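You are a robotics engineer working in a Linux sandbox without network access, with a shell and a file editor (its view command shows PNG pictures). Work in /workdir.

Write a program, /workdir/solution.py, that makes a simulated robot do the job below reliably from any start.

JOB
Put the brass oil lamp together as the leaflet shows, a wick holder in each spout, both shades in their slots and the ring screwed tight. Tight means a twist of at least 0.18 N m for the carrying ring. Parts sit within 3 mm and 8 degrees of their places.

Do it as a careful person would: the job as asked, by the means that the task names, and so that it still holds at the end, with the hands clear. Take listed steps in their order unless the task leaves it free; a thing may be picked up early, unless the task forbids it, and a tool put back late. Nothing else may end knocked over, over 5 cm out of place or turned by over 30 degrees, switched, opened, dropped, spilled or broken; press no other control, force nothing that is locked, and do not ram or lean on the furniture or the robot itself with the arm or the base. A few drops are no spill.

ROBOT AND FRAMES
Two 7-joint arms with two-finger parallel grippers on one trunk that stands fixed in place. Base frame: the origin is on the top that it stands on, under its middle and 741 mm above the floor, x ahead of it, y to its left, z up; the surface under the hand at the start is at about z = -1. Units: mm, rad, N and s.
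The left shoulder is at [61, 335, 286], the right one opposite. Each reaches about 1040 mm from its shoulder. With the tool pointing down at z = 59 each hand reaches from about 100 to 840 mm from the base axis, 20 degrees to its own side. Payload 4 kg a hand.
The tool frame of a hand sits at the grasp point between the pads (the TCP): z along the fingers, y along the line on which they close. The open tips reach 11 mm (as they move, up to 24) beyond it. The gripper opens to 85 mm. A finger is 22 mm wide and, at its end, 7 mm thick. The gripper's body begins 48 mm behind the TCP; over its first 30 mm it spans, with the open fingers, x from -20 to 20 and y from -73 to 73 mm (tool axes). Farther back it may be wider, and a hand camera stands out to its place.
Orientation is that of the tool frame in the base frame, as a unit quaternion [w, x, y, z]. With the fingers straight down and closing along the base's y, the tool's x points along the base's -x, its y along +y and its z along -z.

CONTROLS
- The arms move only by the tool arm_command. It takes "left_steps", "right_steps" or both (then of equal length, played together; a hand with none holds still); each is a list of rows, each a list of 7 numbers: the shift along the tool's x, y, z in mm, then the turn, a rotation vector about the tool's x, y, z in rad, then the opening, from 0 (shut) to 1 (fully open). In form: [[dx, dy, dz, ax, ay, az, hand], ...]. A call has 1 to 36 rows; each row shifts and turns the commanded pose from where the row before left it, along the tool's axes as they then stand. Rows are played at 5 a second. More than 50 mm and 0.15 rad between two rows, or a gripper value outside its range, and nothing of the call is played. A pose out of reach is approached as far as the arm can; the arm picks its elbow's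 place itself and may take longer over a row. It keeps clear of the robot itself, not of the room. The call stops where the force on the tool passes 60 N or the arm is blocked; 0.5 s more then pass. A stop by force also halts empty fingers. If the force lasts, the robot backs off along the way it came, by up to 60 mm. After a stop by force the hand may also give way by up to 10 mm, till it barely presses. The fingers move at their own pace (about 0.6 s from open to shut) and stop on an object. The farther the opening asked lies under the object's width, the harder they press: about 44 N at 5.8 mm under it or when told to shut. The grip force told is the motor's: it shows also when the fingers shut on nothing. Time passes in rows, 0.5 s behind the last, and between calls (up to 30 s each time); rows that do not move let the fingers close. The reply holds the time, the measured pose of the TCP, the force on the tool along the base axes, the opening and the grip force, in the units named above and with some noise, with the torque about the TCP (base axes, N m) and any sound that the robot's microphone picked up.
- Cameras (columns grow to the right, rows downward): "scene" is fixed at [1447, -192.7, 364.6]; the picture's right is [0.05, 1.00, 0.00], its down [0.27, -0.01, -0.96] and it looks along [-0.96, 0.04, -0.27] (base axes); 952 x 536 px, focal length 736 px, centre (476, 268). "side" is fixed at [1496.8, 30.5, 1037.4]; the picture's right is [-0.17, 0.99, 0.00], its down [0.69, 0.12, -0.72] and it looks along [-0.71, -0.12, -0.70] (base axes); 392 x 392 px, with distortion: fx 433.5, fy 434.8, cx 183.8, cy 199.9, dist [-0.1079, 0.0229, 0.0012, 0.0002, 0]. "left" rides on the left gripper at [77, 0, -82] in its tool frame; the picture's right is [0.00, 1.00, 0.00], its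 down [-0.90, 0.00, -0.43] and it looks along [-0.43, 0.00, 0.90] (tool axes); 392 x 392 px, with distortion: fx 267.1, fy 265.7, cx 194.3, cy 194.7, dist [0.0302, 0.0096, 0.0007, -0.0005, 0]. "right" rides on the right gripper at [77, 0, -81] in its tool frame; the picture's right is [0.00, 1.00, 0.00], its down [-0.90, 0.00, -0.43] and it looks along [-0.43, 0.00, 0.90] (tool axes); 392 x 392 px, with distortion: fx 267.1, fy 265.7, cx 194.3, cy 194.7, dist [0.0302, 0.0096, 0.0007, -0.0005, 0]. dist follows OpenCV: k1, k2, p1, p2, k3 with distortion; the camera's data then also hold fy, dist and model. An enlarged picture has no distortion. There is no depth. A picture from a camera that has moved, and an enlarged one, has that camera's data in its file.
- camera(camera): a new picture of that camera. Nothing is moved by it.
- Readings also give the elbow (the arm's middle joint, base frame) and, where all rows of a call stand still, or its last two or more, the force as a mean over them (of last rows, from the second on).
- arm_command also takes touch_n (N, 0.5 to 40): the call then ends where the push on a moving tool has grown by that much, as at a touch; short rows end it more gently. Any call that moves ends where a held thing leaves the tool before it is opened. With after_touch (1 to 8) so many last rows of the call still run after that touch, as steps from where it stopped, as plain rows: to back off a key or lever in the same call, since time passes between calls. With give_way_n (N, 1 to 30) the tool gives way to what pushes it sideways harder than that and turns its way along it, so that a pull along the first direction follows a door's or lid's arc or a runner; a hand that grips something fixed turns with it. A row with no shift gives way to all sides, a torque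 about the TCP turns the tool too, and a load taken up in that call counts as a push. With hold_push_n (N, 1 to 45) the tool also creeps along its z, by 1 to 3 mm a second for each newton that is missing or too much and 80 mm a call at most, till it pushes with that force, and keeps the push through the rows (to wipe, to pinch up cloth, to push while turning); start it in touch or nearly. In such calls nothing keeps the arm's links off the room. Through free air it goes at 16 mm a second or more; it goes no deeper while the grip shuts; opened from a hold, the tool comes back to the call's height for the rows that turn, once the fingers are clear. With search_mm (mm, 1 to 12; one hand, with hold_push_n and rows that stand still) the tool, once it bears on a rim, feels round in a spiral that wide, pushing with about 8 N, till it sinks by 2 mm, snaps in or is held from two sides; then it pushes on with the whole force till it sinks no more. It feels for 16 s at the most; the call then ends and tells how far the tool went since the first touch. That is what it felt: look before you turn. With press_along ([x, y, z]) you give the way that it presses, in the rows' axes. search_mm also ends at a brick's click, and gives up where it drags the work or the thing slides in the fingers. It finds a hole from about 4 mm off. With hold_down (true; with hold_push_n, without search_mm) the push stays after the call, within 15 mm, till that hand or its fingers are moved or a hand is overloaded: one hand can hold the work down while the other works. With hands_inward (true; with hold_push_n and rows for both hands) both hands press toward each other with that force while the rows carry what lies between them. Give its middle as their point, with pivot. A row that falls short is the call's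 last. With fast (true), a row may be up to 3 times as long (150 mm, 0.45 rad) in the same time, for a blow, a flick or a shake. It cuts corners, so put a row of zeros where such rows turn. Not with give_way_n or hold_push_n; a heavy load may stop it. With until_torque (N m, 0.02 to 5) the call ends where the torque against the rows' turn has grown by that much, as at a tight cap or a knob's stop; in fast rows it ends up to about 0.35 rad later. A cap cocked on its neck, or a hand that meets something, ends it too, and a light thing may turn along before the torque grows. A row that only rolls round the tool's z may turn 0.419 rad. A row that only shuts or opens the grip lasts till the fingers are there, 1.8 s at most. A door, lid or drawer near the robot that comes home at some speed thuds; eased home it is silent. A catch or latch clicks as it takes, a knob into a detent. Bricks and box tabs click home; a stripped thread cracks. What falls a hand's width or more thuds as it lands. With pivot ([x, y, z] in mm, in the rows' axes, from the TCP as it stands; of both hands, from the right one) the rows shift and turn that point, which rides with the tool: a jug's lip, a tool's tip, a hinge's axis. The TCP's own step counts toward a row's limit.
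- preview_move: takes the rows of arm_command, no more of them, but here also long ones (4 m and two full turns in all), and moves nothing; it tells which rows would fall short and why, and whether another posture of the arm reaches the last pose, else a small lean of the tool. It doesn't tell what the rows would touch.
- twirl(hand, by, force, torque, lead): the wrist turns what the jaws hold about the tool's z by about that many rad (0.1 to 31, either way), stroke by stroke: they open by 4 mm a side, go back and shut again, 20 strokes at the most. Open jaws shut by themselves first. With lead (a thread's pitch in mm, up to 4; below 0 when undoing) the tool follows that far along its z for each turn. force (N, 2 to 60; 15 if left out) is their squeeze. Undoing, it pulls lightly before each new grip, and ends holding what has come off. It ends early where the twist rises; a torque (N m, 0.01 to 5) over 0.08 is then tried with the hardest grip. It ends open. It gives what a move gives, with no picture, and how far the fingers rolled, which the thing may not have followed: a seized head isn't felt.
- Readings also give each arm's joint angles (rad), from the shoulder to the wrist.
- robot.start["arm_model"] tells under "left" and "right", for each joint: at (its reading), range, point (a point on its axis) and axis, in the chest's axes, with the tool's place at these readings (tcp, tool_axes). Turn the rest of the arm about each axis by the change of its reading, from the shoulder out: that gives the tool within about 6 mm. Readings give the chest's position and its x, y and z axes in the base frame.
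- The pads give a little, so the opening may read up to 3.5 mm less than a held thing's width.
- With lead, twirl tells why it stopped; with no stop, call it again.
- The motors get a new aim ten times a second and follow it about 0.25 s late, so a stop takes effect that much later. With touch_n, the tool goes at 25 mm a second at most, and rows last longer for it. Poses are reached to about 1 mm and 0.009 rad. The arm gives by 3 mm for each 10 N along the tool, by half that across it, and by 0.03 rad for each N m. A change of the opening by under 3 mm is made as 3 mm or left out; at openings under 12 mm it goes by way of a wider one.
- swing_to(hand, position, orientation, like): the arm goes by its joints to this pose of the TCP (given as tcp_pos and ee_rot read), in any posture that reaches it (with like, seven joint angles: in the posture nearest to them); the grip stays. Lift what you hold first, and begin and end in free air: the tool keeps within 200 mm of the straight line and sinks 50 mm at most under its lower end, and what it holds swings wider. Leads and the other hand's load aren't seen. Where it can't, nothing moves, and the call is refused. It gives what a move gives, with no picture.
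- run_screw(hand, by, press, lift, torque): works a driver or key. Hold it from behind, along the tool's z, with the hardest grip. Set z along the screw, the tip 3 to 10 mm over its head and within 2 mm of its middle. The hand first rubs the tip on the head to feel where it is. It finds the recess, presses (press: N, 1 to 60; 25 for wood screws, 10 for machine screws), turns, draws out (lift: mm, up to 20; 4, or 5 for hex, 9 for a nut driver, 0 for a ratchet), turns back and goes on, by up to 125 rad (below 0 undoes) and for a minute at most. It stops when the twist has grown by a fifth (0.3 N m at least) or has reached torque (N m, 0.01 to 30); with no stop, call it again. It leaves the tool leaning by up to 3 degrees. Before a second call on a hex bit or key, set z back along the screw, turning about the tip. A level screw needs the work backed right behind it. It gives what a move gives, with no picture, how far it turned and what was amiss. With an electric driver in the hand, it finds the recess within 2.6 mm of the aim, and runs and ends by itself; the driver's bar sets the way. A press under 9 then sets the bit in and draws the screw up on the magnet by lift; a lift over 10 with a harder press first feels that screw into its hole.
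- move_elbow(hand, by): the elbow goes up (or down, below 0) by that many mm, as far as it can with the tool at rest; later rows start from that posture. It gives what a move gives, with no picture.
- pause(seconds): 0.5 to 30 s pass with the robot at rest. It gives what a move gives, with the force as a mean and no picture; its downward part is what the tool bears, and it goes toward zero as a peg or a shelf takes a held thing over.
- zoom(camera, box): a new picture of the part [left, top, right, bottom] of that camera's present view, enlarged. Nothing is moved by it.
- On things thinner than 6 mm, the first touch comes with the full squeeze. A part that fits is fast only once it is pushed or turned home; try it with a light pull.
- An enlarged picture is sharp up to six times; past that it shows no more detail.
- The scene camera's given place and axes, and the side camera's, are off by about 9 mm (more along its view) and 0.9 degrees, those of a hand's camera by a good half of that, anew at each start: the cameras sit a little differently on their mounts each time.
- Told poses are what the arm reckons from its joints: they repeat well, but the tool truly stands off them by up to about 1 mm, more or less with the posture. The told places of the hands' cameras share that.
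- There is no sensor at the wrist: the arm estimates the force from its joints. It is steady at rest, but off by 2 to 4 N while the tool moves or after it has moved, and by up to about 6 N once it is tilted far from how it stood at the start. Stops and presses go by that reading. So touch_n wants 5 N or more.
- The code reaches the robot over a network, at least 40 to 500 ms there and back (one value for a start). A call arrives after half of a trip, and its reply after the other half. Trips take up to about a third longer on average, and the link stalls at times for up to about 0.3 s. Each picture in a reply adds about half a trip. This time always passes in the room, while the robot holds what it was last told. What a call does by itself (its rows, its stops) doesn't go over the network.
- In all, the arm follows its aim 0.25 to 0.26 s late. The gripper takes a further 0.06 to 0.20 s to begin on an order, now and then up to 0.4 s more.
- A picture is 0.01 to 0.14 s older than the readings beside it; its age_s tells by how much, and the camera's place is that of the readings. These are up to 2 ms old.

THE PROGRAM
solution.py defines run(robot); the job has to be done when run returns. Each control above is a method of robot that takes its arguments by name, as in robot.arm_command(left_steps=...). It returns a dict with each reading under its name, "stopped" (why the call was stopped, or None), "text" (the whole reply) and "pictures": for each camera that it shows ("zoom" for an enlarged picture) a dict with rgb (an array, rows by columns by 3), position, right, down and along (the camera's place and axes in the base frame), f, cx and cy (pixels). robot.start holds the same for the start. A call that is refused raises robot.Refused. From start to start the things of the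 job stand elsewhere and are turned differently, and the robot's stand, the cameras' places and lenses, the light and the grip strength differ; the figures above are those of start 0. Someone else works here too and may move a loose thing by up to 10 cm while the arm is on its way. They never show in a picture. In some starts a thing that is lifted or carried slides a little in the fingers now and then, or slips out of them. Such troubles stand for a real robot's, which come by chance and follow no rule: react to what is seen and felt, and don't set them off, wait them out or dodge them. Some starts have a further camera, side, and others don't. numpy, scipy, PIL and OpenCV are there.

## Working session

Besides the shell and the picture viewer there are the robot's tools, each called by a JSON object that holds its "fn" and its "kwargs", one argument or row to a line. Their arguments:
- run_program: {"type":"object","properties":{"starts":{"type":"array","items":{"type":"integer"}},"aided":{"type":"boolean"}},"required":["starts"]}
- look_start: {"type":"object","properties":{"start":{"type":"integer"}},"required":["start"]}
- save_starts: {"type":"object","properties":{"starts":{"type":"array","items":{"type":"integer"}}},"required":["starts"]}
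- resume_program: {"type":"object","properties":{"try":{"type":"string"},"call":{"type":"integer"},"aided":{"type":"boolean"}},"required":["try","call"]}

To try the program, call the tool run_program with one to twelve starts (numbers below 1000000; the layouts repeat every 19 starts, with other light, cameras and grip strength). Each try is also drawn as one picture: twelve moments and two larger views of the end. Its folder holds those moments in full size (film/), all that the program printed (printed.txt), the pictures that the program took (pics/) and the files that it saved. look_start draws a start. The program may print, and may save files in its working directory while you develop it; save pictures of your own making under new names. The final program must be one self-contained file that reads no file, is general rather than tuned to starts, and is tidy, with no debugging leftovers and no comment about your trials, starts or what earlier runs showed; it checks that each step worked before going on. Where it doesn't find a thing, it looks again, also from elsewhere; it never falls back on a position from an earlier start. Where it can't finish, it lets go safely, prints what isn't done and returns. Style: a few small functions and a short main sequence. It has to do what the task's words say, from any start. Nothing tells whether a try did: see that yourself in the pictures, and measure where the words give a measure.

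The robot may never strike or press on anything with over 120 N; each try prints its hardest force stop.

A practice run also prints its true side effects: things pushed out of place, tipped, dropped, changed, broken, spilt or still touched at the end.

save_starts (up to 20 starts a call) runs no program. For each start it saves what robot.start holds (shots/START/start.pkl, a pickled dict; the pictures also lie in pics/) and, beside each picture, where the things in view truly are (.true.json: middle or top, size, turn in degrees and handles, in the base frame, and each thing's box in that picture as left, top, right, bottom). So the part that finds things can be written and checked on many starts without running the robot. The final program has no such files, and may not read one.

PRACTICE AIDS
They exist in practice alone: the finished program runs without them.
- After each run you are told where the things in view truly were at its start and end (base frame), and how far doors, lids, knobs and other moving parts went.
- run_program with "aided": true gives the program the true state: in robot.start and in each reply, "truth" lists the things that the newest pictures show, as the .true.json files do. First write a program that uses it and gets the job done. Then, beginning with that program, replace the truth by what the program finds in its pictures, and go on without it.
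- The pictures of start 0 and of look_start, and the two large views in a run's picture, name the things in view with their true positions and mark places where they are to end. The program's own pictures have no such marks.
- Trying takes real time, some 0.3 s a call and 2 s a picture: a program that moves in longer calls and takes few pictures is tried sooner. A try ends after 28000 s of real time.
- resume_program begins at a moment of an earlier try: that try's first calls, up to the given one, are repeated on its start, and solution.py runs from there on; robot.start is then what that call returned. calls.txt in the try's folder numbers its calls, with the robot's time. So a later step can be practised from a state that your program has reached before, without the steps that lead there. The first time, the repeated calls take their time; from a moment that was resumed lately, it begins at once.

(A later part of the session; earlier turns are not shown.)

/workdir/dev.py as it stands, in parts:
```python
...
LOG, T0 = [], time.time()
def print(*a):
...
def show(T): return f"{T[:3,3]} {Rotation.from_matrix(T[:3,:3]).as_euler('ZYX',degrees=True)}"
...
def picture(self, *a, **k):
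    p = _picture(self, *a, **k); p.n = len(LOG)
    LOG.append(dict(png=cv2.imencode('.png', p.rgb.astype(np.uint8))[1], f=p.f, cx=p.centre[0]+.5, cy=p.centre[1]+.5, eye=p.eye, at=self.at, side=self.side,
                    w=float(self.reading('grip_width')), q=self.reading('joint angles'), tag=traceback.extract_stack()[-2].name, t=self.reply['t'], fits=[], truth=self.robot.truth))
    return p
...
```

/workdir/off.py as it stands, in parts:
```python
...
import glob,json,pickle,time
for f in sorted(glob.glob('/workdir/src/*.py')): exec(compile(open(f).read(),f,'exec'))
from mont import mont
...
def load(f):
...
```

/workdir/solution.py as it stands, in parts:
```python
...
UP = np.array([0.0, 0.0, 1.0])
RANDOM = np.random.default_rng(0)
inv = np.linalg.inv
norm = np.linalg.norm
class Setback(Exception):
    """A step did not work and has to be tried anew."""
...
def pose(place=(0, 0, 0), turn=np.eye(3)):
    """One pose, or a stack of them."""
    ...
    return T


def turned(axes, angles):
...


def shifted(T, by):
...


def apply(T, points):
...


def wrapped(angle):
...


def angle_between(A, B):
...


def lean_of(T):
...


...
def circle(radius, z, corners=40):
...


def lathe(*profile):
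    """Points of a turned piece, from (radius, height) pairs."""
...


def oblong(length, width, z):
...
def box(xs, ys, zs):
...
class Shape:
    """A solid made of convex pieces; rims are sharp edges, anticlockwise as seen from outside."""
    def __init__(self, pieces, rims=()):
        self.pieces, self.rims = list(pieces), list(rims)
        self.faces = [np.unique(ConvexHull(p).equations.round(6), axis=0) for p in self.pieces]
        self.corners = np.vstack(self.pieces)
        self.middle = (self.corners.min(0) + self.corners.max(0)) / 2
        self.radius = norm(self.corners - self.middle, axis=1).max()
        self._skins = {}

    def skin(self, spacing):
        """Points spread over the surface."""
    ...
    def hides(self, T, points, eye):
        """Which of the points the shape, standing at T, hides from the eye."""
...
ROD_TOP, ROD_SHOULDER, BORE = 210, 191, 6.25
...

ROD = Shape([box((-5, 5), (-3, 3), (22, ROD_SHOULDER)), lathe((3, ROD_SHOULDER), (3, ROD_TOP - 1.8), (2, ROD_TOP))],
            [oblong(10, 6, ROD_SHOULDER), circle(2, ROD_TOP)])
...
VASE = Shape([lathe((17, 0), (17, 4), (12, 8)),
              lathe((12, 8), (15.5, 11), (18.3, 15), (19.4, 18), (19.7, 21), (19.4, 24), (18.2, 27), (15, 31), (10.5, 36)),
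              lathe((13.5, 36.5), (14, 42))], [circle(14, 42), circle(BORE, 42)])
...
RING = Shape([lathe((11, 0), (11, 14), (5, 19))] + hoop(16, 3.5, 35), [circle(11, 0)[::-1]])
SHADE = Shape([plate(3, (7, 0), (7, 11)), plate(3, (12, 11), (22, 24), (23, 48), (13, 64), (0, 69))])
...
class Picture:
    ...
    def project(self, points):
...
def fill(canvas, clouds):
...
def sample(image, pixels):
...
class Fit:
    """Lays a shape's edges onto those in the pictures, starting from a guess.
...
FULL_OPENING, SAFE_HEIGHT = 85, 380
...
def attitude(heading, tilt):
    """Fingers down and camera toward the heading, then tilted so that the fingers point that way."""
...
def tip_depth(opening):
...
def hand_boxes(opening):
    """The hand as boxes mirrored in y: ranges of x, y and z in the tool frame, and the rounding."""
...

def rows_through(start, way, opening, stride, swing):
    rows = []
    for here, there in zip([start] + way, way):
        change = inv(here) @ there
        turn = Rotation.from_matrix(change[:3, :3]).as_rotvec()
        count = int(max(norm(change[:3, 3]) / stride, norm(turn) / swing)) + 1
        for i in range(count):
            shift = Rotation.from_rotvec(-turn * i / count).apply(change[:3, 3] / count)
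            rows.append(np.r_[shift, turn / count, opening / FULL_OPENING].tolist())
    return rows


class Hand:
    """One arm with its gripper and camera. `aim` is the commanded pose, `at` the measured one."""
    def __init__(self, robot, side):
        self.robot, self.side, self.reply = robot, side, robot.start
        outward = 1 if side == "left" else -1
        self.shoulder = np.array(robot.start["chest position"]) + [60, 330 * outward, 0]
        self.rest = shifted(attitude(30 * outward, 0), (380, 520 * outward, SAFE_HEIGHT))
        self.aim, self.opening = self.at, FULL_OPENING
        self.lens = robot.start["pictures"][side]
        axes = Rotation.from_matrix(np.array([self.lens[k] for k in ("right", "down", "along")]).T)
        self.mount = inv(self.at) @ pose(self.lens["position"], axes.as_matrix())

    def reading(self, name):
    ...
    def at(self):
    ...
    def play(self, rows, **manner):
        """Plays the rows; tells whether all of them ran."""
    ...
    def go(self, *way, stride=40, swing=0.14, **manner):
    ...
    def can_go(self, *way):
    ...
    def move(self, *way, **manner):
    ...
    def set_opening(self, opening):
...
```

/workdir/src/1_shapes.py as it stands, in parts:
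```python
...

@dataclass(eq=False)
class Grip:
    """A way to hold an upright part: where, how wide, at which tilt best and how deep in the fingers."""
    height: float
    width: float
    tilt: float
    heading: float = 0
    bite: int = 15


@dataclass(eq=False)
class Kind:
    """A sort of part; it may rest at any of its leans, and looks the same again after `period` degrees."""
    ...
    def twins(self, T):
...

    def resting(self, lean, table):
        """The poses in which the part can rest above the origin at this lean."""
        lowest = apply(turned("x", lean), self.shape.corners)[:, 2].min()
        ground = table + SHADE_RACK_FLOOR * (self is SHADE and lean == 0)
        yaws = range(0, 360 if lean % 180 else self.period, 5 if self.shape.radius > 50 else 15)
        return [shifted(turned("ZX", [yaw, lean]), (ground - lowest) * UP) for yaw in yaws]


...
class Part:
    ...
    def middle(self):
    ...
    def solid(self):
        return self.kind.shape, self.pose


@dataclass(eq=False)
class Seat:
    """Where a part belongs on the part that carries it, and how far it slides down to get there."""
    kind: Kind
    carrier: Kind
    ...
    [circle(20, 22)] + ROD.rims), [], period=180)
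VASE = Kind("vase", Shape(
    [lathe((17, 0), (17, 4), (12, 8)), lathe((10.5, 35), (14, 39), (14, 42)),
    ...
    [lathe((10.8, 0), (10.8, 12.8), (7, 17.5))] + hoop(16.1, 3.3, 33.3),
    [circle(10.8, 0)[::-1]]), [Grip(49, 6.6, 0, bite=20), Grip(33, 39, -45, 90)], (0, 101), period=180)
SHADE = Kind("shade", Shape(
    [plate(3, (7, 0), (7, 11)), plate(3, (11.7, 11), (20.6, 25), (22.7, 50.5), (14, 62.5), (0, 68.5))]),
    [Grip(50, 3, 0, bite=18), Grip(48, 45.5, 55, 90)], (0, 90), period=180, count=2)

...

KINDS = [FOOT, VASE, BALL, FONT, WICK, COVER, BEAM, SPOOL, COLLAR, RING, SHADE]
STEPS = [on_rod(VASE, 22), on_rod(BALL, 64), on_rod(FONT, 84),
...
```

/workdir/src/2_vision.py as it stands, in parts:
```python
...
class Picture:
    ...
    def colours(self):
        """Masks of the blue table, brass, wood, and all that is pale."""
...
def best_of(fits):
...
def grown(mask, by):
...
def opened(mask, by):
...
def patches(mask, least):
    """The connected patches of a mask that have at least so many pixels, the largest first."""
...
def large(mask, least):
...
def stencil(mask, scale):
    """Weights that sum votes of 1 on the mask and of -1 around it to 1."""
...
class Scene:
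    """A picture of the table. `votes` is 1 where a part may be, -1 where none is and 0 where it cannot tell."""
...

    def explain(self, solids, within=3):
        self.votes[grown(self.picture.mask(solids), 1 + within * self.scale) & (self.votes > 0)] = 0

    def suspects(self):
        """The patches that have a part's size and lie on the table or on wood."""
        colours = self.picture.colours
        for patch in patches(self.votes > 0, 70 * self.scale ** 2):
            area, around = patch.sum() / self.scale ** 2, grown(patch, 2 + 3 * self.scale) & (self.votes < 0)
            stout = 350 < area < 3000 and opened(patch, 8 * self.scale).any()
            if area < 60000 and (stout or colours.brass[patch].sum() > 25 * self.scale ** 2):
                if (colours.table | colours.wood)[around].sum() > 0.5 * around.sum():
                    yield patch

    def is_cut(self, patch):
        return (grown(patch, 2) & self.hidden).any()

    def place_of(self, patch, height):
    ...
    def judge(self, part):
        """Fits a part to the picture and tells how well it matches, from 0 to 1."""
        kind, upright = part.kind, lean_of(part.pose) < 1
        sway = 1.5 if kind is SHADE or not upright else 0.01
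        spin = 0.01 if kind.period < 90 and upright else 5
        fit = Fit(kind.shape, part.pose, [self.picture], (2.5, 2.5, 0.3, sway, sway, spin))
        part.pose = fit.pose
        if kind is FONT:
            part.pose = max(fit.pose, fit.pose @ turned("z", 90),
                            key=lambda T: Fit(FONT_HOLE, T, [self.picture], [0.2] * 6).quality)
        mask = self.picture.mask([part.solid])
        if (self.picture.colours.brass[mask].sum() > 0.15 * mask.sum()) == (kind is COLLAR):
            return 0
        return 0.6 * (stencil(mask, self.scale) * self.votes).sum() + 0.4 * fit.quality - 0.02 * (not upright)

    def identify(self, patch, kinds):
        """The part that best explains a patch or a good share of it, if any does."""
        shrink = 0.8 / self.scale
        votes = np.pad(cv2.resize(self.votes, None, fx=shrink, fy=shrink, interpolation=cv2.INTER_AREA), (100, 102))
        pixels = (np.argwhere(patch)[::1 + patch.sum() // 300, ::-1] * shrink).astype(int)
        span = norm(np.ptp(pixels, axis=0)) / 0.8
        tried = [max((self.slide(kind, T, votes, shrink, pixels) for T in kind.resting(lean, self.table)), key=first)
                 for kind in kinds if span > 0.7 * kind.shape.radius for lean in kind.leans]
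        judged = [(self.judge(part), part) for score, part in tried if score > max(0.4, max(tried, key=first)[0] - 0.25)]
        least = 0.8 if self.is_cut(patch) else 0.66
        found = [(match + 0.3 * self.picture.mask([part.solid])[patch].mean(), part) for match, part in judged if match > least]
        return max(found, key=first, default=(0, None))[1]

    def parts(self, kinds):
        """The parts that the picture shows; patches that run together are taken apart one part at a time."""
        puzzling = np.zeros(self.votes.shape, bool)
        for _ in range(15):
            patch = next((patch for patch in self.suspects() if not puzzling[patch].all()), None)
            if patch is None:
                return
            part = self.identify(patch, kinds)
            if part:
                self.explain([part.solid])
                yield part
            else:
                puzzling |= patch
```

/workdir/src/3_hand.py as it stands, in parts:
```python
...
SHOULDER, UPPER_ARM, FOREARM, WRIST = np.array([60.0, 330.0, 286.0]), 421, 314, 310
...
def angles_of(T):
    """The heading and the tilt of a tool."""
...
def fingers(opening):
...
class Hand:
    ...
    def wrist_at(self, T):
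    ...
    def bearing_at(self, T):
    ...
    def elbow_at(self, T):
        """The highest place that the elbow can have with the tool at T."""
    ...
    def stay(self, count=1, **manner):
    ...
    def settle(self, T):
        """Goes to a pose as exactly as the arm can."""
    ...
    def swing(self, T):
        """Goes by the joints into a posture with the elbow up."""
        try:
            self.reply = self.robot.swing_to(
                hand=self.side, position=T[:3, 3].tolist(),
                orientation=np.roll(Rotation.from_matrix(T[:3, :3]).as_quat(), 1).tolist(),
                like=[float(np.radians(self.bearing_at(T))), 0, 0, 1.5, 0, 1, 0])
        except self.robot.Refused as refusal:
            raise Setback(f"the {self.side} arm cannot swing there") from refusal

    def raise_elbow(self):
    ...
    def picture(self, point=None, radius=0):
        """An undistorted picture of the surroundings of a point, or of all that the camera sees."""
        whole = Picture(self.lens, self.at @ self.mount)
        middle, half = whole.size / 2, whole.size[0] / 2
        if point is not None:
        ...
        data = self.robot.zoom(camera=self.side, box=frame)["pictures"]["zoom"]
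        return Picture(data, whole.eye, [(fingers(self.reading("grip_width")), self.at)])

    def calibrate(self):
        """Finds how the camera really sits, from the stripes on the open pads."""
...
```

View /tmp/a.png

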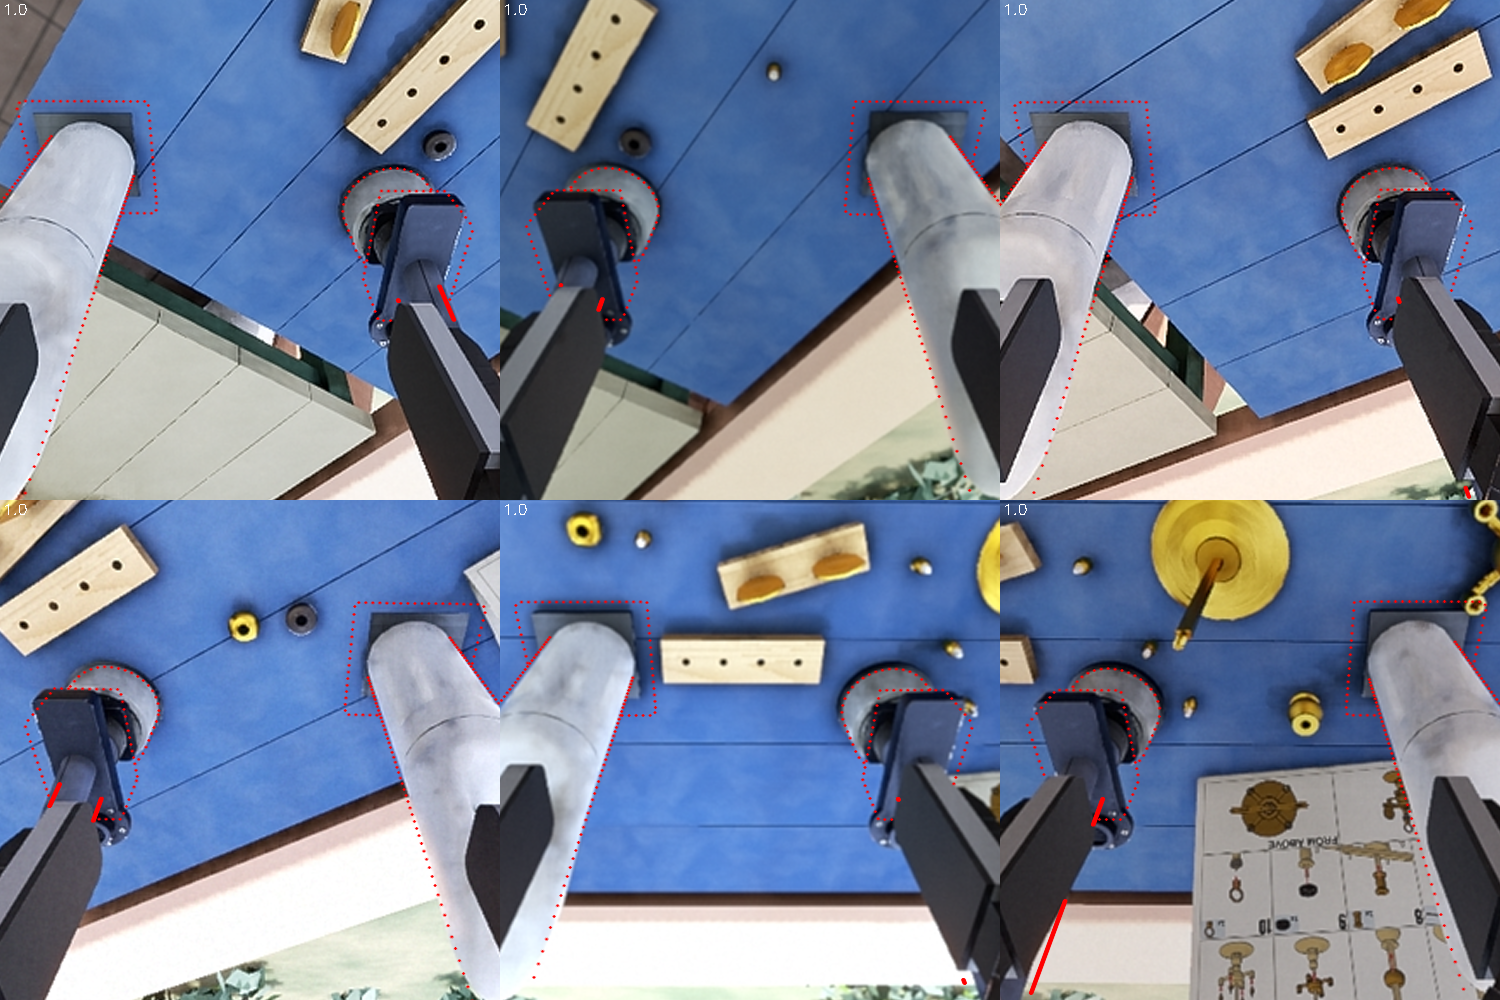

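```bash
cd /workdir && cat > ed.py <<'E'
import glob
def sub(old,new,count=1):
    hits=[f for f in glob.glob('/workdir/src/*.py') if old in open(f).read()]
    assert len(hits)==1,(len(hits),old[:80])
    s=open(hits[0]).read(); assert count==0 or s.count(old)==count,(s.count(old),old[:80])
    open(hits[0],'w').write(s.replace(old,new))
def between(a,b,new):
    hits=[f for f in glob.glob('/workdir/src/*.py') if a in open(f).read()]
    assert len(hits)==1,(len(hits),a)
    s=open(hits[0]).read(); assert s.count(a)==1,a; i=s.index(a); j=s.index(b,i+1) if b else len(s)
    open(hits[0],'w').write(s[:i]+new+s[j:])
E
python - <<'E'
from ed import *
sub('''        self.middle = (self.corners.min(0) + self.corners.max(0)) / 2
        self.radius = norm(self.corners - self.middle, axis=1).max()
        self._skins = {}
''','''        self.bounds = np.r_[np.c_[self.corners.min(0), self.corners.max(0)].ravel(), 0][None]
        self._skins = {}
        self.middle = self.skin(5)[:, 2].mean() * UP
        self.radius = norm(self.corners - self.middle, axis=1).max()
''')
sub("like=[float(np.radians(self.bearing_at(T))), 0","like=[float(np.radians(-self.outward * self.bearing_at(T))), 0")
sub('''        outward = 1 if side == "left" else -1
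        self.shoulder = SHOULDER * [1, outward, 1]
        self.rest = shifted(attitude(30 * outward, 0), (380, 520 * outward, SAFE_HEIGHT))''','''        self.outward = 1 if side == "left" else -1
        self.shoulder = SHOULDER * [1, self.outward, 1]
        self.rest = shifted(attitude(30 * self.outward, 0), (380, 560 * self.outward, SAFE_HEIGHT))''')
sub('''[(fingers(self.reading("grip_width")), self.at)])''','''[(fingers(self.reading("grip_width")), self.at), (TRUNK, pose())])''')
sub('''def rows_through(''','''TRUNK = Shape([lathe((54, -5), (51, 55)), box((-100, 53), (-27, 27), (55, 118)),
               np.vstack([circle(20, 100) - [20, 0, 0], circle(20, 700) - [120, 0, 0]])]
              + [piece + SHOULDER * [1, side, 0] for side in (-1, 1)
                 for piece in (lathe((48, 0), (50, 340)), box((-51, 51), (-51, 51), (-5, 8)))])


def rows_through(''')
sub("8.3]]))\n\n\nTRUNK","8.3]]))\nTRUNK")
between("ROD = Shape(","VASE = Kind",'''PIN = lathe((3, ROD_SHOULDER), (3, 208.2), (2, ROD_TOP))
BAR_TOP = oblong(9.6, 5.6, ROD_SHOULDER)
BAR_SIDES = [np.array([b, a, a - 50 * UP, b - 50 * UP]) for a, b in zip(BAR_TOP, np.roll(BAR_TOP, -1, 0))]
ROD_END = Shape([np.vstack(BAR_SIDES), PIN], BAR_SIDES + [circle(2, ROD_TOP)])
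FOOT = Kind("foot", Shape(
    [lathe((66.5, 0), (66.5, 4), (55, 9), (40, 15), (22, 20), (20, 22)), np.vstack([BAR_TOP, oblong(9.6, 5.6, 22)]), PIN],
    [circle(20, 22)]), [], period=180)
''')
sub("return 0.6 * (stencil(mask, self.scale) * self.votes).sum() + 0.4 * fit.quality - 0.02 * (not upright)",
'''weights = stencil(mask, self.scale)
        agreement = (weights * self.votes).sum() / max(abs(weights * self.votes).sum(), 0.75)
        return 0.6 * agreement + 0.4 * fit.quality - 0.02 * (not upright)''')
between("    def explain(","    def suspects",'''    def covered_by(self, parts):
        return grown(self.picture.mask([part.solid for part in parts]), 1.5 + 3 * self.scale)

    def lacks(self, part):
        """Whether the part's place is in view and empty."""
        votes = self.votes[self.picture.mask([part.solid])]
        in_view = self.picture.holds(self.picture.project(part.middle), 8)
        return in_view and (votes < 0).sum() > 0.6 * votes.size

''')
between("    def parts(self, kinds)",None,'''    def strangers(self, known):
        """The patches that the known parts do not account for."""
        covered = self.covered_by(known)
        return [patch for patch in self.suspects() if opened(patch & ~covered, 1).sum() > 70 * self.scale ** 2]

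    def parts_in(self, patch, kinds):
        """The parts that make up a patch, taken off one at a time."""
        part = self.identify(patch, kinds)
        if part:
            yield part
            covered = self.covered_by([part]) & patch
            self.votes[covered] = 0
            for rest in patches(opened(patch & ~covered, 1), 70 * self.scale ** 2) if covered.any() else []:
                yield from self.parts_in(rest, kinds)
''')
sub('''        least = 0.8 if self.is_cut(patch) else 0.66
        found = [(match + 0.3 * self.picture.mask([part.solid])[patch].mean(), part) for match, part in judged if match > least]''','''        found = [(match + 0.3 * self.picture.mask([part.solid])[patch].mean(), part) for match, part in judged
                 if match > 0.66 and (part.kind.shape.radius > 50 or not self.is_cut(part))]''')
sub('''    def is_cut(self, patch):
        return (grown(patch, 2) & self.hidden).any()''','''    def is_cut(self, part):
        return (self.covered_by([part]) & self.hidden).any()''')
E
cat > src/4_bench.py <<'E'


# ---------------------------------------------------------------- what stands where

CELL = 5
CELLS = np.mgrid[-300:1100:CELL, -950:550:CELL, 0:1].transpose(1, 2, 3, 0)[:, :, 0].astype(float)
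WOOD_HEIGHT, LEAFLET_HEIGHT = 16, 270
LOOKOUTS = {"left": [(400, 100, 0, 20), (210, 190, 0, -5)],
            "right": [(330, -550, -40, 15), (650, -330, 0, 25), (450, -150, 0, 25), (210, -190, 0, -5)]}


class Bench:
    """The table, the loose parts on it, and the lamp as far as it is built."""

    def __init__(self):
        self.table, self.loose, self.foot, self.fitted = -4.0, [], None, {}
        self.free, self.wood = np.zeros((2,) + CELLS.shape[:2], bool)

    @property
    def lamp(self):
        return [self.foot, *self.fitted.values()] if self.foot else []

    def spare(self, kind):
        return [part for part in self.loose if part.kind is kind]

    def missing(self, kind):
        return kind.count - sum(part.kind is kind for part in self.loose + self.lamp)

    def carrier(self, seat):
        return next(part for part in self.lamp if part.kind is seat.carrier)

    def goal(self, seat):
        return self.carrier(seat).pose @ pose(seat.place)

    def lamp_kind(self):
        """The lamp as one thing to look for."""
        placed = [(part.kind.shape, inv(self.foot.pose) @ part.pose) for part in self.lamp] or [(FOOT.shape, pose())]
        shape = Shape([apply(T, piece) for shape, T in placed for piece in shape.pieces])
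        return Kind("lamp", shape, [], period=180)

    def move_lamp(self, change):
        for part in self.lamp:
            part.pose = change @ part.pose

    def note(self, part, picture):
        """Takes in a part that was just seen, in place of what was believed before."""
        if part.kind in KINDS:
            self.loose = [old for old in self.loose if norm((old.middle - part.middle)[:2]) > 12] + [part]
            if self.missing(part.kind) < 0:
                self.loose.remove(self.spare(part.kind)[0])
        elif self.foot:
            self.move_lamp(nearest_twin(part, self.foot.pose) @ inv(self.foot.pose))
        else:
            self.foot = Part(FOOT, Fit(FOOT.shape, part.pose, [picture], (2, 2, 4, 0.01, 0.01, 5)).pose)
            self.table = self.foot.pose[2, 3]

    def study(self, picture):
        scene = Scene(picture, self.table)
        self.loose = [part for part in self.loose if not scene.lacks(part)]
        for patch in scene.strangers(self.loose + self.lamp):
            for part in scene.parts_in(patch, KINDS + [self.lamp_kind()]):
                self.note(part, picture)

    def chart(self, scene):
        picture = scene.picture
        for layer, mask, height in ((self.free, picture.colours.table, 0), (self.wood, picture.colours.wood, WOOD_HEIGHT)):
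            pixels = picture.project(CELLS + (self.table + height) * UP)
            layer |= picture.holds(pixels) & (sample(np.float32(mask & ~scene.hidden), pixels) > 0.5)

    def look_around(self, hand):
        """Takes an overview from where the hand is, and a closer picture of all that is new in it."""
        scene = Scene(hand.picture(), self.table)
        self.chart(scene)
        self.loose = [part for part in self.loose if not scene.lacks(part)]
        for patch in scene.strangers(self.loose + self.lamp):
            place = scene.place_of(patch, self.table + 15)
            if scene.covered_by(self.loose + self.lamp)[patch].mean() < 0.95 and norm(place) < 1100:
                self.study(hand.picture(place, 125))

    def fixtures(self):
        """Points on the wooden blocks, and on a box around the leaflet: the one large thing that is not the lamp."""
        top = np.zeros(self.free.shape, np.uint8)
        fill(top, [np.argwhere(opened(self.free, 3))[:, ::-1]])
        taken = (top > 0) & ~self.free
        tall = large(opened(taken, 40 / CELL), 25000 / CELL ** 2)
        blocks = grown(opened(taken & self.wood, 1), 2) & taken
        wall = CELLS[tall & grown(~tall, 1)][::2]
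        points = [CELLS[blocks] + WOOD_HEIGHT * UP, CELLS[::4, ::4][tall[::4, ::4]] + LEAFLET_HEIGHT * UP]
        return np.vstack(points + [wall + z * UP for z in range(LEAFLET_HEIGHT, 0, -25)]) + self.table * UP


def nearest_twin(part, like):
    """Of the poses that the part may as well be said to have, the one that is turned most like the given."""
    change = inv(part.pose) @ like
    spin = np.degrees(np.arctan2(change[1, 0] - change[0, 1], change[0, 0] + change[1, 1]))
    return part.pose @ turned("z", 180 * round(spin / 180) if part.kind.period == 180 else spin)


# ---------------------------------------------------------------- planning

LEAST_GAP, ROUTE_GAP, JAW_PLAY = 1.5, 15, 13


def lowest(boxes, T):
    reach = np.minimum((boxes[:, 0:6:2] + boxes[:, 6:]) * T[2, :3], (boxes[:, 1:6:2] - boxes[:, 6:]) * T[2, :3])
    return T[2, 3] + (reach.sum(1) - boxes[:, 6]).min()


def gap(boxes, T, points):
    """The distance, up to 30, between the points and rounded boxes that are mirrored in y."""
    low, high, rounding = boxes[:, 0:6:2], boxes[:, 1:6:2], boxes[:, 6:]
    local = (points - T[:3, 3]) @ T[:3, :3]
    x, y, z = local.T
    np.abs(y, out=y)
    (x0, _, z0), (x1, y1, z1) = low.min(0) - 30, high.max(0) + 30
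    near = local[(y < x1 * 0 + y1) & (x > x0) & (x < x1) & (z > z0) & (z < z1), None]
    outside = np.maximum(np.maximum(low + rounding - near, near - high + rounding), 0)
    return (np.sqrt(np.einsum("pbk,pbk->pb", outside, outside)) - rounding.T).min(initial=30)


@dataclass(eq=False)
class Hold:
    """A hand's hold on a part; `tool` is the tool's pose in the part's frame."""
    kind: Kind
    tool: np.ndarray
    width: float
    cost: float = 0


class Room:
    """All that a hand has to keep clear of."""

    def __init__(self, bench, without=None):
        parts = [apply(part.pose, part.kind.shape.skin(5)) for part in bench.loose + bench.lamp if part is not without]
        self.table, self.points = bench.table, np.vstack([bench.fixtures(), TRUNK.skin(15), *parts])
        self.tree = cKDTree(self.points)

    def clearance(self, hand, T, opening, load=None):
        boxes = hand_boxes(opening)
        forearm = np.linspace(hand.wrist_at(T), hand.elbow_at(T), 5)
        gaps = [gap(boxes, T, self.points), lowest(boxes[2:], T) - self.table - 4,
                self.tree.query(forearm, distance_upper_bound=90)[0].min() - 60]
        if load:
            gaps.append(gap(load.kind.shape.bounds, T @ inv(load.tool), self.points))
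            gaps.append(lowest(load.kind.shape.bounds, T @ inv(load.tool)) - self.table)
        return min(gaps)

    def effort(self, hand, T, opening, depth=0):
        """How hard it is to take or leave a part with the tool at T; infinite where it cannot be done."""
        if abs(T[2, 1]) > 0.1 or not -52 < angles_of(T)[1] < 72:
            return np.inf
        hover, lifted, _ = approach(T)
        stops = [T, shifted(T, (depth + 15) * UP), shifted(T, depth / 2 * UP), (hover + lifted) / 2, hover]
        total = max(hand.strain(stop) for stop in (stops[0], stops[1], hover))
        for stop in stops:
            if total < np.inf:
                clearance = self.clearance(hand, stop, opening)
                total += 6 / clearance if clearance > LEAST_GAP else np.inf
        return total

    def routes(self, hand, start, end, opening, load=None):
        """Clear ways between two tool poses that go no higher than they have to, the plainest first."""
        shares = np.linspace(0, 1, 31)[:, None]
        angles = Rotation.from_matrix([start[:3, :3], end[:3, :3]]).as_euler("ZYX", degrees=True)
        headings = [hand.bearing_at(T) + wrapped(angles_of(T)[0] - hand.bearing_at(T)) for T in (start, end)]
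        turn, ahead = headings[1] - headings[0], (end - start)[:3, 3] * [1, 1, 0]
        turn = wrapped(turn) if abs(wrapped(turn)) < 30 else turn
        aside = np.cross(UP, ahead) / max(norm(ahead), 1) * np.sin(np.pi * shares)
        at_start, at_end = (self.clearance(hand, T, opening, load) - 0.5 for T in (start, end))
        gaps = np.minimum(np.minimum(at_start + 80 * shares, at_end + 80 * shares[::-1]), ROUTE_GAP)[:, 0]
        for bulge, swing in itertools.product((0, 100, -100, 200, -200), (turn, turn - np.copysign(360, turn))):
            if abs(swing) <= max(abs(turn), 270):
                turns = turned("ZYX", angles[0] + shares * [swing, *wrapped(angles[1] - angles[0])[1:]])
                way = pose(start[:3, 3] + shares * ahead + bulge * aside) @ turns
                way[1:, 2, 3] = min(start[2, 3], end[2, 3]) if load else np.linspace(start, end, 31)[1:, 2, 3]
                way[-1] = end
                if self.lift_clear(hand, way, gaps, opening, load):
                    yield [*way[::3], end]

    def lift_clear(self, hand, way, gaps, opening, load):
        """Lifts the poses of a way, without dips, until each has its gap; tells whether that could be done."""
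        def is_clear(T, least):
            return hand.strain(T) < np.inf and self.clearance(hand, T, opening, load) >= least

        for T, least in zip(way[1:-1], gaps[1:-1]):
            while not is_clear(T, least):
                T[2, 3] += 20
                if T[2, 3] > SAFE_HEIGHT + 40:
                    return False
        heights = ndimage.maximum_filter1d(way[:, 2, 3], 5)
        way[:, 2, 3] = np.minimum(np.maximum.accumulate(heights), np.maximum.accumulate(heights[::-1])[::-1])
        way[:, 2, 3] = np.interp(range(len(way)), range(0, len(way), 3), way[::3, 2, 3])
        return all(is_clear(T, min(least, 8)) for T, least in zip(way[1:-1], gaps[1:-1]))


def approach(T):
    """The way in to a part: from behind, along the fingers, and last straight down."""
    lifted = shifted(T, 15 * UP)
    return [lifted @ pose((0, 0, -60)), lifted, T]


def holds(part, table):
    """The holds that a part allows as it rests, each as deep in the fingers as the table lets it be."""
    for grip, tilt in itertools.product(part.kind.grips, range(-180, 180, 5)):
        turn, upright = attitude(grip.heading, tilt), lean_of(part.pose) < 10
        twin = min(part.kind.twins(part.pose), key=lambda T: abs((T @ turn)[2, 1]) + (T @ turn)[2, 2])
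        slant, boxes = angles_of(twin @ turn)[1], hand_boxes(grip.width + 3)
        if not -52 < slant < 72 or upright and (tilt < -20 or tilt % 10 and abs(tilt - grip.tilt) > 10):
            continue
        for bite in range(grip.bite, 2, -1):
            touch = (np.clip(slant / 30, -1, 1) * min(bite - 11, 0), 0, tip_depth(grip.width) - bite)
            tool = pose(grip.height * UP) @ turn @ inv(pose(touch))
            if lowest(boxes, twin @ tool) > table + LEAST_GAP and gap(boxes, tool, part.kind.shape.skin(5)) > 0:
                yield Hold(part.kind, tool, grip.width, abs(tilt - grip.tilt) / 10 + (grip.bite - bite) / 10 + grip.cost)
                break


def stations(room, hand, hold, poses, depth=0):
    """The few easiest of these poses of a part, well apart, as (effort, pose) pairs."""
    chosen = []
    rated = [(room.effort(hand, T @ hold.tool, hold.width + JAW_PLAY, depth), T) for T in poses]
    for effort, T in sorted(rated, key=first):
        if effort < np.inf and all(angle_between(T, other) > 25 for _, other in chosen):
            chosen.append((effort, T))
    return chosen[:5]


@dataclass(eq=False)
class Plan:
    hand: Hand
    hold: Hold
    start: np.ndarray
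    goal: np.ndarray


def plans(bench, hands, part, goals, depth):
    """Ways to bring a part to one of the goals in one hold, the easiest first."""
    room, rated = Room(bench, without=part), []
    for hold, hand in itertools.product(holds(part, bench.table), hands):
        ends = stations(room, hand, hold, goals, depth)
        begins = stations(room, hand, hold, part.kind.twins(part.pose)) if ends else []
        for (taking, start), (leaving, goal) in itertools.product(begins, ends):
            turning = angle_between(start, goal) + angle_between(hand.at, start @ hold.tool) / 2
            rated.append((hold.cost + taking + leaving + turning / 120, Plan(hand, hold, start, goal)))
    return [plan for _, plan in sorted(rated, key=first)]


def free_spots(bench, hands, part):
    """Roomy places on the table that both hands can reach, the best first."""
    free = bench.free.copy()
    for other in bench.loose + bench.lamp[:1]:
        free &= norm((CELLS - other.middle)[..., :2], axis=2) > min(other.kind.shape.radius, 100)
    space = ndimage.distance_transform_edt(free)[::4, ::4] * CELL
    rated, spots = [], []
    for spot, around in zip(CELLS[::4, ::4].reshape(-1, 3), space.ravel()):
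        if around > part.kind.shape.radius + 5:
            strain = sum(min(hand.strain(shifted(attitude(0, 0), spot + 100 * UP)), 8) for hand in hands)
            rated.append((strain + 200 / around + norm(spot - part.middle) / 200, spot))
    for _, spot in sorted(rated, key=first):
        if all(norm(spot - other) > 70 for other in spots):
            spots.append(spot)
    return spots[:5]
E
sed -i 's/y < x1 \* 0 + y1/y < y1/' src/4_bench.py
cat > src/5_job.py <<'E'


# ---------------------------------------------------------------- moving about

def travel(bench, hand, end):
    for way in Room(bench).routes(hand, hand.at, end, hand.opening, hand.load):
        if hand.can_go(*way):
            if hand.go(*way, stride=35 if hand.load else 45):
                return
            break
    raise Setback(f"the {hand.side} hand did not get through")


def rise(bench, hand, height):
    """Takes the hand up, and in toward its shoulder as far as the arm needs."""
    inward = (hand.rest - hand.at)[:3, 3] * [1, 1, 0]
    for share in (0, 0.15, 0.3, 0.6, 1):
        end = shifted(hand.at, share * inward + (height - hand.at[2, 3]) * UP)
        if hand.at[2, 3] < height - 10 and hand.strain(end) < np.inf:
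            with contextlib.suppress(Setback):
                travel(bench, hand, end)


def park(bench, hand):
    if norm((hand.at - hand.rest)[:3, 3]) > 10:
        rise(bench, hand, SAFE_HEIGHT - 20)
        if hand.at[2, 3] < SAFE_HEIGHT - 40:
            raise Setback(f"the {hand.side} hand is boxed in")
        hand.swing(hand.rest)


def wake(hand):
    """Brings a hand to its resting place and calibrates its camera."""
    for inward in (0, 40, 80):
        top = shifted(hand.at, (-inward, 0, SAFE_HEIGHT - hand.at[2, 3]))
        if hand.can_go(top) and hand.go(top):
            break
    hand.swing(hand.rest)
    for spin in (25, -50, 25):
        if hand.calibrate():
            break
        hand.move(hand.at @ turned("z", spin))


def survey(bench, hands, scatter=0):
    """Looks over the whole table; with scatter, from other places than the last time."""
    for hand, other in (hands, hands[::-1]):
        park(bench, other)
        park(bench, hand)
        hand.opening = FULL_OPENING
        for lookout in LOOKOUTS[hand.side]:
            x, y, heading, tilt = lookout + scatter * RANDOM.uniform(-1, 1, 4) * [50, 100, 30, 5]
            with contextlib.suppress(Setback):
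                hand.move(shifted(attitude(heading, tilt), (x, y, SAFE_HEIGHT)))
                bench.look_around(hand)


# ---------------------------------------------------------------- taking and placing

def way_in(bench, part, plan, depth):
    """The way to the part, if the arm can play that and all the rest of the plan."""
    hand, hold, opening = plan.hand, plan.hold, plan.hold.width + JAW_PLAY
    taking, leaving = approach(plan.start @ hold.tool), approach(plan.goal @ hold.tool)
    above = shifted(leaving[2], (depth + 15) * UP)
    ways = itertools.islice(Room(bench).routes(hand, hand.at, taking[0], opening), 3)
    way = next((way for way in ways if hand.can_go(*way, *taking[1:])), None)
    carries = itertools.islice(Room(bench, part).routes(hand, taking[0], above, hold.width, hold), 3)
    if way and any(hand.can_go(*way, taking[2], *carry, *leaving[::-1]) for carry in carries):
        return way
    return None


def set_out(bench, hands, part, goals, depth):
    """Brings a hand before the part by the easiest plan that works, and gives that plan, if any."""
    options = plans(bench, hands, part, goals, depth)
    for _ in range(20):
        if not options:
            break
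        plan = options.pop(0)
        hand = plan.hand
        park(bench, hands[hand is hands[0]])
        way = way_in(bench, part, plan, depth)
        if not way and norm((hand.at - hand.rest)[:3, 3]) > 10:
            park(bench, hand)
            way = way_in(bench, part, plan, depth)
        if way:
            hand.opening = plan.hold.width + JAW_PLAY
            hand.move(*way, stride=45)
            return plan
        options.sort(key=lambda other: other.hand is hand and angle_between(other.start, plan.start) < 20
                     and abs(angles_of(other.hold.tool)[1] - angles_of(plan.hold.tool)[1]) < 15)
    return None


def is_holding(hand):
    return hand.load is not None and abs(hand.reading("grip_width") - hand.load.width) < min(4, hand.load.width / 2)


def take(bench, part, plan):
    """Looks at the part once more, grips it and lifts it."""
    hand, hold = plan.hand, plan.hold
    picture = hand.picture(part.middle, part.kind.shape.radius + 45)
    bench.study(picture)
    seen = [other for other in bench.spare(part.kind) if norm(other.middle - part.middle) < 15]
    if not seen:
        raise Setback(f"the {part.kind.name} is no longer there")
    part = seen[0].set_on(bench.table)
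    match = Scene(picture, bench.table).judge(part)
    bench.loose.remove(seen[0])
    if match < 0.6 or angle_between(nearest_twin(part, plan.start), plan.start) > 15:
        raise Setback(f"the {part.kind.name} is not as it was")
    plan.start = nearest_twin(part, plan.start)
    hover, lifted, grasp = approach(plan.start @ hold.tool)
    hand.move(hover, (hover + lifted) / 2, stride=20)
    if not (hand.can_go(grasp) and hand.go(lifted, grasp, stride=5, touch_n=8)):
        if norm((hand.at - grasp)[:3, 3]) > 3:
            hand.move(hover, stride=15)
            raise Setback(f"the hand did not get to the {part.kind.name}")
        hand.go(shifted(hand.at, 1.5 * UP))
    hand.set_opening(0)
    hand.load, hold.tool = hold, inv(plan.start) @ hand.at
    if is_holding(hand):
        hand.go(shifted(hand.at, 15 * UP), hover, stride=12)
    if not is_holding(hand):
        raise Setback(f"the {part.kind.name} is not in the hand")


def let_go(hand):
    """Opens the hand and draws it back."""
    hand.set_opening(hand.load.width + JAW_PLAY)
    hand.load = None
    hover, lifted, _ = approach(hand.at)
    hand.move(lifted, hover, stride=15)


def held_part(hand):
    return Part(hand.load.kind, hand.at @ inv(hand.load.tool))


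def look_in_hand(hand):
    """Measures how the part sits in the fingers."""
    if not is_holding(hand):
        raise Setback(f"the {hand.load.kind.name} has slipped out")
    part, axes = held_part(hand), hand.at[:3, :3]
    picture = hand.picture(part.middle, min(part.kind.shape.radius, 55) + 10)
    steady = best_of(Fit(*part.solid, [picture], (1.5, 1, 0.7, 0.5, 0.5, 0.5), axes) for _ in range(2))
    slid = best_of(Fit(*part.solid, [picture], (4, 1, 4, 2, 6, 2), axes) for _ in range(5))
    fit = slid if slid.quality > steady.quality + 0.06 else steady
    hand.load.tool = inv(nearest_twin(Part(part.kind, fit.pose), part.pose)) @ hand.at


def peeking_pose(bench, hand, seat, goal):
    """A tool pose near the seat from which the camera sees past the held part to where it has to go in."""
    room, hold, grip = Room(bench), hand.load, fingers(hand.load.width)
    above = shifted(goal, (seat.depth + 15) * UP) @ hold.tool
    heights = (0, ROD_SHOULDER - ROD_TOP) if seat.carrier is FOOT else (0,)
    mouth = goal[:3, 3] + np.vstack([circle(10, seat.depth + height, 12) for height in heights])
    rated = []
    for back, side, up in itertools.product(range(0, 70, 12), (0, -15, 15, -30, 30), (0, 20, 40)):
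        T = shifted(above, apply(turned("z", angles_of(above)[0]), (-back, side, up)))
        screens = [(hold.kind.shape, T @ inv(hold.tool)), (grip, T)]
        hidden = np.any([shape.hides(at, mouth, (T @ hand.mount)[:3, 3]) for shape, at in screens], axis=0)
        rated.append((300 * hidden.mean() + norm([back, side, up]) + hand.strain(T), T))
    clear = (T for _, T in sorted(rated, key=first) if room.clearance(hand, T, hold.width, hold) > 5)
    return next(clear, above)


def look_at_seat(bench, hand, seat):
    """Measures where the part that carries the seat stands now."""
    carrier = bench.carrier(seat)
    picture = hand.picture(apply(bench.goal(seat), (seat.depth - 8) * UP), 25 if seat.carrier is FOOT else 45)
    picture.screens += [part.solid for part in [held_part(hand)] + bench.lamp if part is not carrier]
    if seat.carrier is FOOT:
        fit = best_of(Fit(ROD_END, carrier.pose @ turned("z", yaw), [picture], (2, 2, 0.3, 0.2, 0.2, 6))
                      for yaw in (0, 0, *range(0, 180, 15)))
    else:
        fit = best_of(Fit(*carrier.solid, [picture], (2, 2, 0.3, 0.3, 0.3, 4)) for _ in range(5))
    if fit.quality < 0.5:
        raise Setback("the lamp is not where it was")
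    found = nearest_twin(Part(carrier.kind, fit.pose), carrier.pose)
    mouth = apply(found, seat.place + seat.depth * UP)
    found = turned("z", np.degrees(np.arctan2(found[1, 0], found[0, 0])))
    found[:3, 3] = [*(mouth - apply(found, seat.place))[:2], carrier.pose[2, 3]]
    bench.move_lamp(pose((found - carrier.pose)[:3, 3]))
    carrier.pose = found


def line_up(bench, hand, seat, like):
    """Brings the held part just above its seat, and gives the pose that it is to end in."""
    goal = nearest_twin(Part(seat.kind, bench.goal(seat)), like)
    travel(bench, hand, peeking_pose(bench, hand, seat, goal))
    look_in_hand(hand)
    look_at_seat(bench, hand, seat)
    goal = nearest_twin(Part(seat.kind, bench.goal(seat)), held_part(hand).pose)
    hand.settle(shifted(goal, (seat.depth + 6) * UP) @ hand.load.tool)
    return goal


def lower(hand, height, stride):
    """Lowers the held part straight to a height; tells whether it got there without a touch."""
    drop = held_part(hand).pose[2, 3] - height
    return drop < 0.5 or hand.go(shifted(hand.at, -drop * UP), stride=stride, touch_n=7)


def slide_home(hand, seat, goal):
    """Lowers the part onto its seat, feeling for the way where it catches; tells whether it sits."""
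    bottom = goal[2, 3]
    stages = [(bottom + max(seat.depth - 22, 0), 2), (bottom + 5, 5), (bottom - 4, 1.5)]
    for _ in range(4):
        all(lower(hand, height, stride) for height, stride in stages)
        if not is_holding(hand):
            raise Setback(f"the {seat.kind.name} has slipped out")
        caught_at = held_part(hand).pose[2, 3]
        if caught_at < bottom + 2.5:
            return True
        hand.stay(2, search_mm=2, hold_push_n=10, press_along=(-hand.at[2, :3]).tolist())
        if held_part(hand).pose[2, 3] > caught_at - 1.5:
            break
    return False


def put_down(bench, hand, goal):
    """Stands the held part on the table."""
    travel(bench, hand, shifted(goal, 20 * UP) @ hand.load.tool)
    look_in_hand(hand)
    hand.move(shifted(goal, 8 * UP) @ hand.load.tool, stride=10)
    lower(hand, goal[2, 3] - 4, 1.5)
    bench.loose.append(Part(hand.load.kind, goal))
    let_go(hand)


def move_aside(bench, hands, part):
    """Stands a part up, or failing that lays it down, where it is easier to take."""
    for lean, spot in itertools.product(part.kind.leans[:2], free_spots(bench, hands, part)):
        resting = part.kind.resting(lean, bench.table)[0]
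        goals = [pose(spot) @ turned("z", yaw) @ resting for yaw in range(0, 360, 15)]
        plan = None if part.kind is SHADE and lean == 0 else set_out(bench, hands, part, goals, 5)
        if plan:
            take(bench, part, plan)
            return put_down(bench, plan.hand, plan.goal)
    raise Setback(f"the {part.kind.name} cannot be taken where it is")


# ---------------------------------------------------------------- the ring

def screw_on(bench, hand, seat, goal):
    lower(hand, goal[2, 3], 1.5)
    twist = wrapped(angles_of(hand.at)[0] - hand.bearing_at(hand.at))
    stroke = twist + 140
    for _ in range(40):
        count = int(stroke / 22) + 1
        rows = [[0, 0, 0, 0, 0, float(np.radians(stroke / count)), 0]] * count
        if not hand.play(rows, hold_push_n=6, until_torque=0.35):
            return True
        hand.set_opening(22)
        hand.play([[0, 0, 0, 0, 0, -np.pi / 8, 55 / FULL_OPENING]] * 8)
        hand.set_opening(0)
        stroke = 180
    return False


# ---------------------------------------------------------------- the job

def fit_part(bench, hands, seat, part):
    """Brings a loose part to its seat, or first to a place from where that can be done."""
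    plan = set_out(bench, hands, part, seat.kind.twins(bench.goal(seat)), seat.depth)
    if not plan:
        return move_aside(bench, hands, part)
    hand = plan.hand
    take(bench, part, plan)
    for _ in range(3):
        goal = line_up(bench, hand, seat, plan.goal)
        if screw_on(bench, hand, seat, goal) if seat.kind is RING else slide_home(hand, seat, goal):
            bench.fitted[seat] = Part(seat.kind, goal)
            let_go(hand)
            hand.picture(goal[:3, 3], 70)
            return hand.raise_elbow()
        hand.move(shifted(hand.at, (goal[2, 3] + seat.depth + 15 - held_part(hand).pose[2, 3]) * UP), stride=10)
    raise Setback(f"the {seat.kind.name} did not go home")


def run(robot):
    hands, bench = [Hand(robot, "left"), Hand(robot, "right")], Bench()
    for hand in hands:
        wake(hand)
    survey(bench, hands)
    for seat in STEPS:
        for attempt in range(3):
            if seat not in bench.fitted:
                fit_part(bench, hands, seat, bench.spare(seat.kind)[0])
    for hand in hands:
        park(bench, hand)
E
python - <<'E'
from ed import *
sub("    bite: int = 15\n","    bite: int = 15\n    cost: float = 0\n")
sub("KINDS = [FOOT, VASE","KINDS = [VASE")
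sub("hand.set_opening(22)","hand.set_opening(55)")
sub("Grip(48, 45.5, 55, 90)]","Grip(48, 45.5, 55, 90, cost=5)]")
sub("Grip(33, 39, -45, 90)]","Grip(33, 39, -45, 90, cost=5)]")
between("    def resting(","@dataclass(eq=False)\nclass Part",'''    def resting(self, lean, table):
        """The poses in which the part can rest above the origin at this lean."""
        yaws = np.arange(0, 360 if lean % 180 else self.period, 5 if self.shape.radius > 50 else 15)
        return turned("z", yaws[:, None]) @ Part(self, turned("x", lean)).set_on(table).pose


''')
sub('''        return self.kind.shape, self.pose
''','''        return self.kind.shape, self.pose

    def set_on(self, table):
        """The part at the height at which it rests; an upright shade stands in its rack."""
        ground = table + SHADE_RACK_FLOOR * (self.kind is SHADE and lean_of(self.pose) < 20)
        return Part(self.kind, shifted(self.pose, (ground - apply(self.pose, self.kind.shape.corners)[:, 2].min()) * UP))
''')
sub("        ends = stations(room, hand, hold, goals, depth)\n","        ends = stations(room, hand, hold, goals, depth) if part.kind is not RING or depth < 6 or hold.tool[2, 2] < -0.999 else []\n")
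E
cat >> dev.py <<'E'
_Fit = Fit.__init__
def _fit(self, shape, guess, pictures, *a, **k):
    _Fit(self, shape, guess, pictures, *a, **k)
    name = next((n for n, v in globals().items() if v is shape or isinstance(v, Kind) and v.shape is shape), None)
    if hasattr(pictures[0], 'n'): LOG[pictures[0].n]['fits'].append((name, self.pose, self.quality, guess))
Fit.__init__ = _fit
def hook(name, before=None, after=None):
    f = globals()[name]
    def g(*a, **k):
        s = before(*a, **k) if before else None
        try: r = f(*a, **k)
        except Setback as e: print('   !!', name, e); raise
        if after: after(r, s, *a, **k)
        return r
    globals()[name] = g
def nearest_truth(hand, part):
    mid = apply(part.pose, part.kind.shape.bounds[0, 4:6].mean() * UP)
    ts = [t for t in hand.robot.truth or [] if part.kind.name in t['name']]
    if not ts: return ''
    t = min(ts, key=lambda t: norm(mid - t['centre']))
    return f"err {mid - t['centre']} true yaw {t['yaw']} tilt {t['tilt']}"
def quals(): return f"pic {len(LOG)-1} q {np.array([f[2] for f in LOG[-1]['fits']][-14:])}"
hook('survey', after=lambda r, s, b, h, **k: print('   table', round(b.table, 1), 'foot', b.foot and show(b.foot.pose), 'missing', [k.name for k in KINDS if b.missing(k)], [(p.kind.name[:5], *p.middle[:2].round().astype(int).tolist(), round(lean_of(p.pose))) for p in b.loose]))
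hook('fit_part', before=lambda b, h, seat, part: print('==', seat.kind.name, show(part.pose), 'cpu', round(time.process_time())))
hook('plans', after=lambda r, s, *a: print('   plans', len(r)))
hook('set_out', after=lambda r, s, *a: r and print('   plan', r.hand.side, 'take', angles_of(r.start @ r.hold.tool), 'leave', angles_of(r.goal @ r.hold.tool), 'w', r.hold.width, inv(r.hold.tool)[:3, 3]))
hook('take', after=lambda r, s, b, part, plan: print('   took', show(plan.start), nearest_truth(plan.hand, Part(part.kind, plan.start)), quals()))
def _inhand(r, s, hand):
    m = hand.load.kind.shape.middle; A, B = inv(s), inv(hand.load.tool)
    print('   in hand moved', apply(B, m) - apply(A, m), Rotation.from_matrix(B[:3, :3] @ A[:3, :3].T).as_rotvec(degrees=True), nearest_truth(hand, held_part(hand)), quals())
hook('look_in_hand', before=lambda hand: hand.load.tool, after=_inhand)
hook('look_at_seat', before=lambda b, h, seat: b.goal(seat), after=lambda r, s, b, h, seat: print('   seat', show(b.goal(seat)), 'moved', (b.goal(seat) - s)[:2, 3], round(angle_between(s, b.goal(seat)), 1), nearest_truth(h, b.carrier(seat)), quals()))
hook('slide_home', after=lambda r, s, hand, seat, goal: print('   home', r, (held_part(hand).pose - goal)[:3, 3]))
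E
cat > mk.sh <<'E'
cat src/*.py dev.py "$@" > solution.py && python -c "import solution"
E
sh mk.sh
```

```text
(no output)
```

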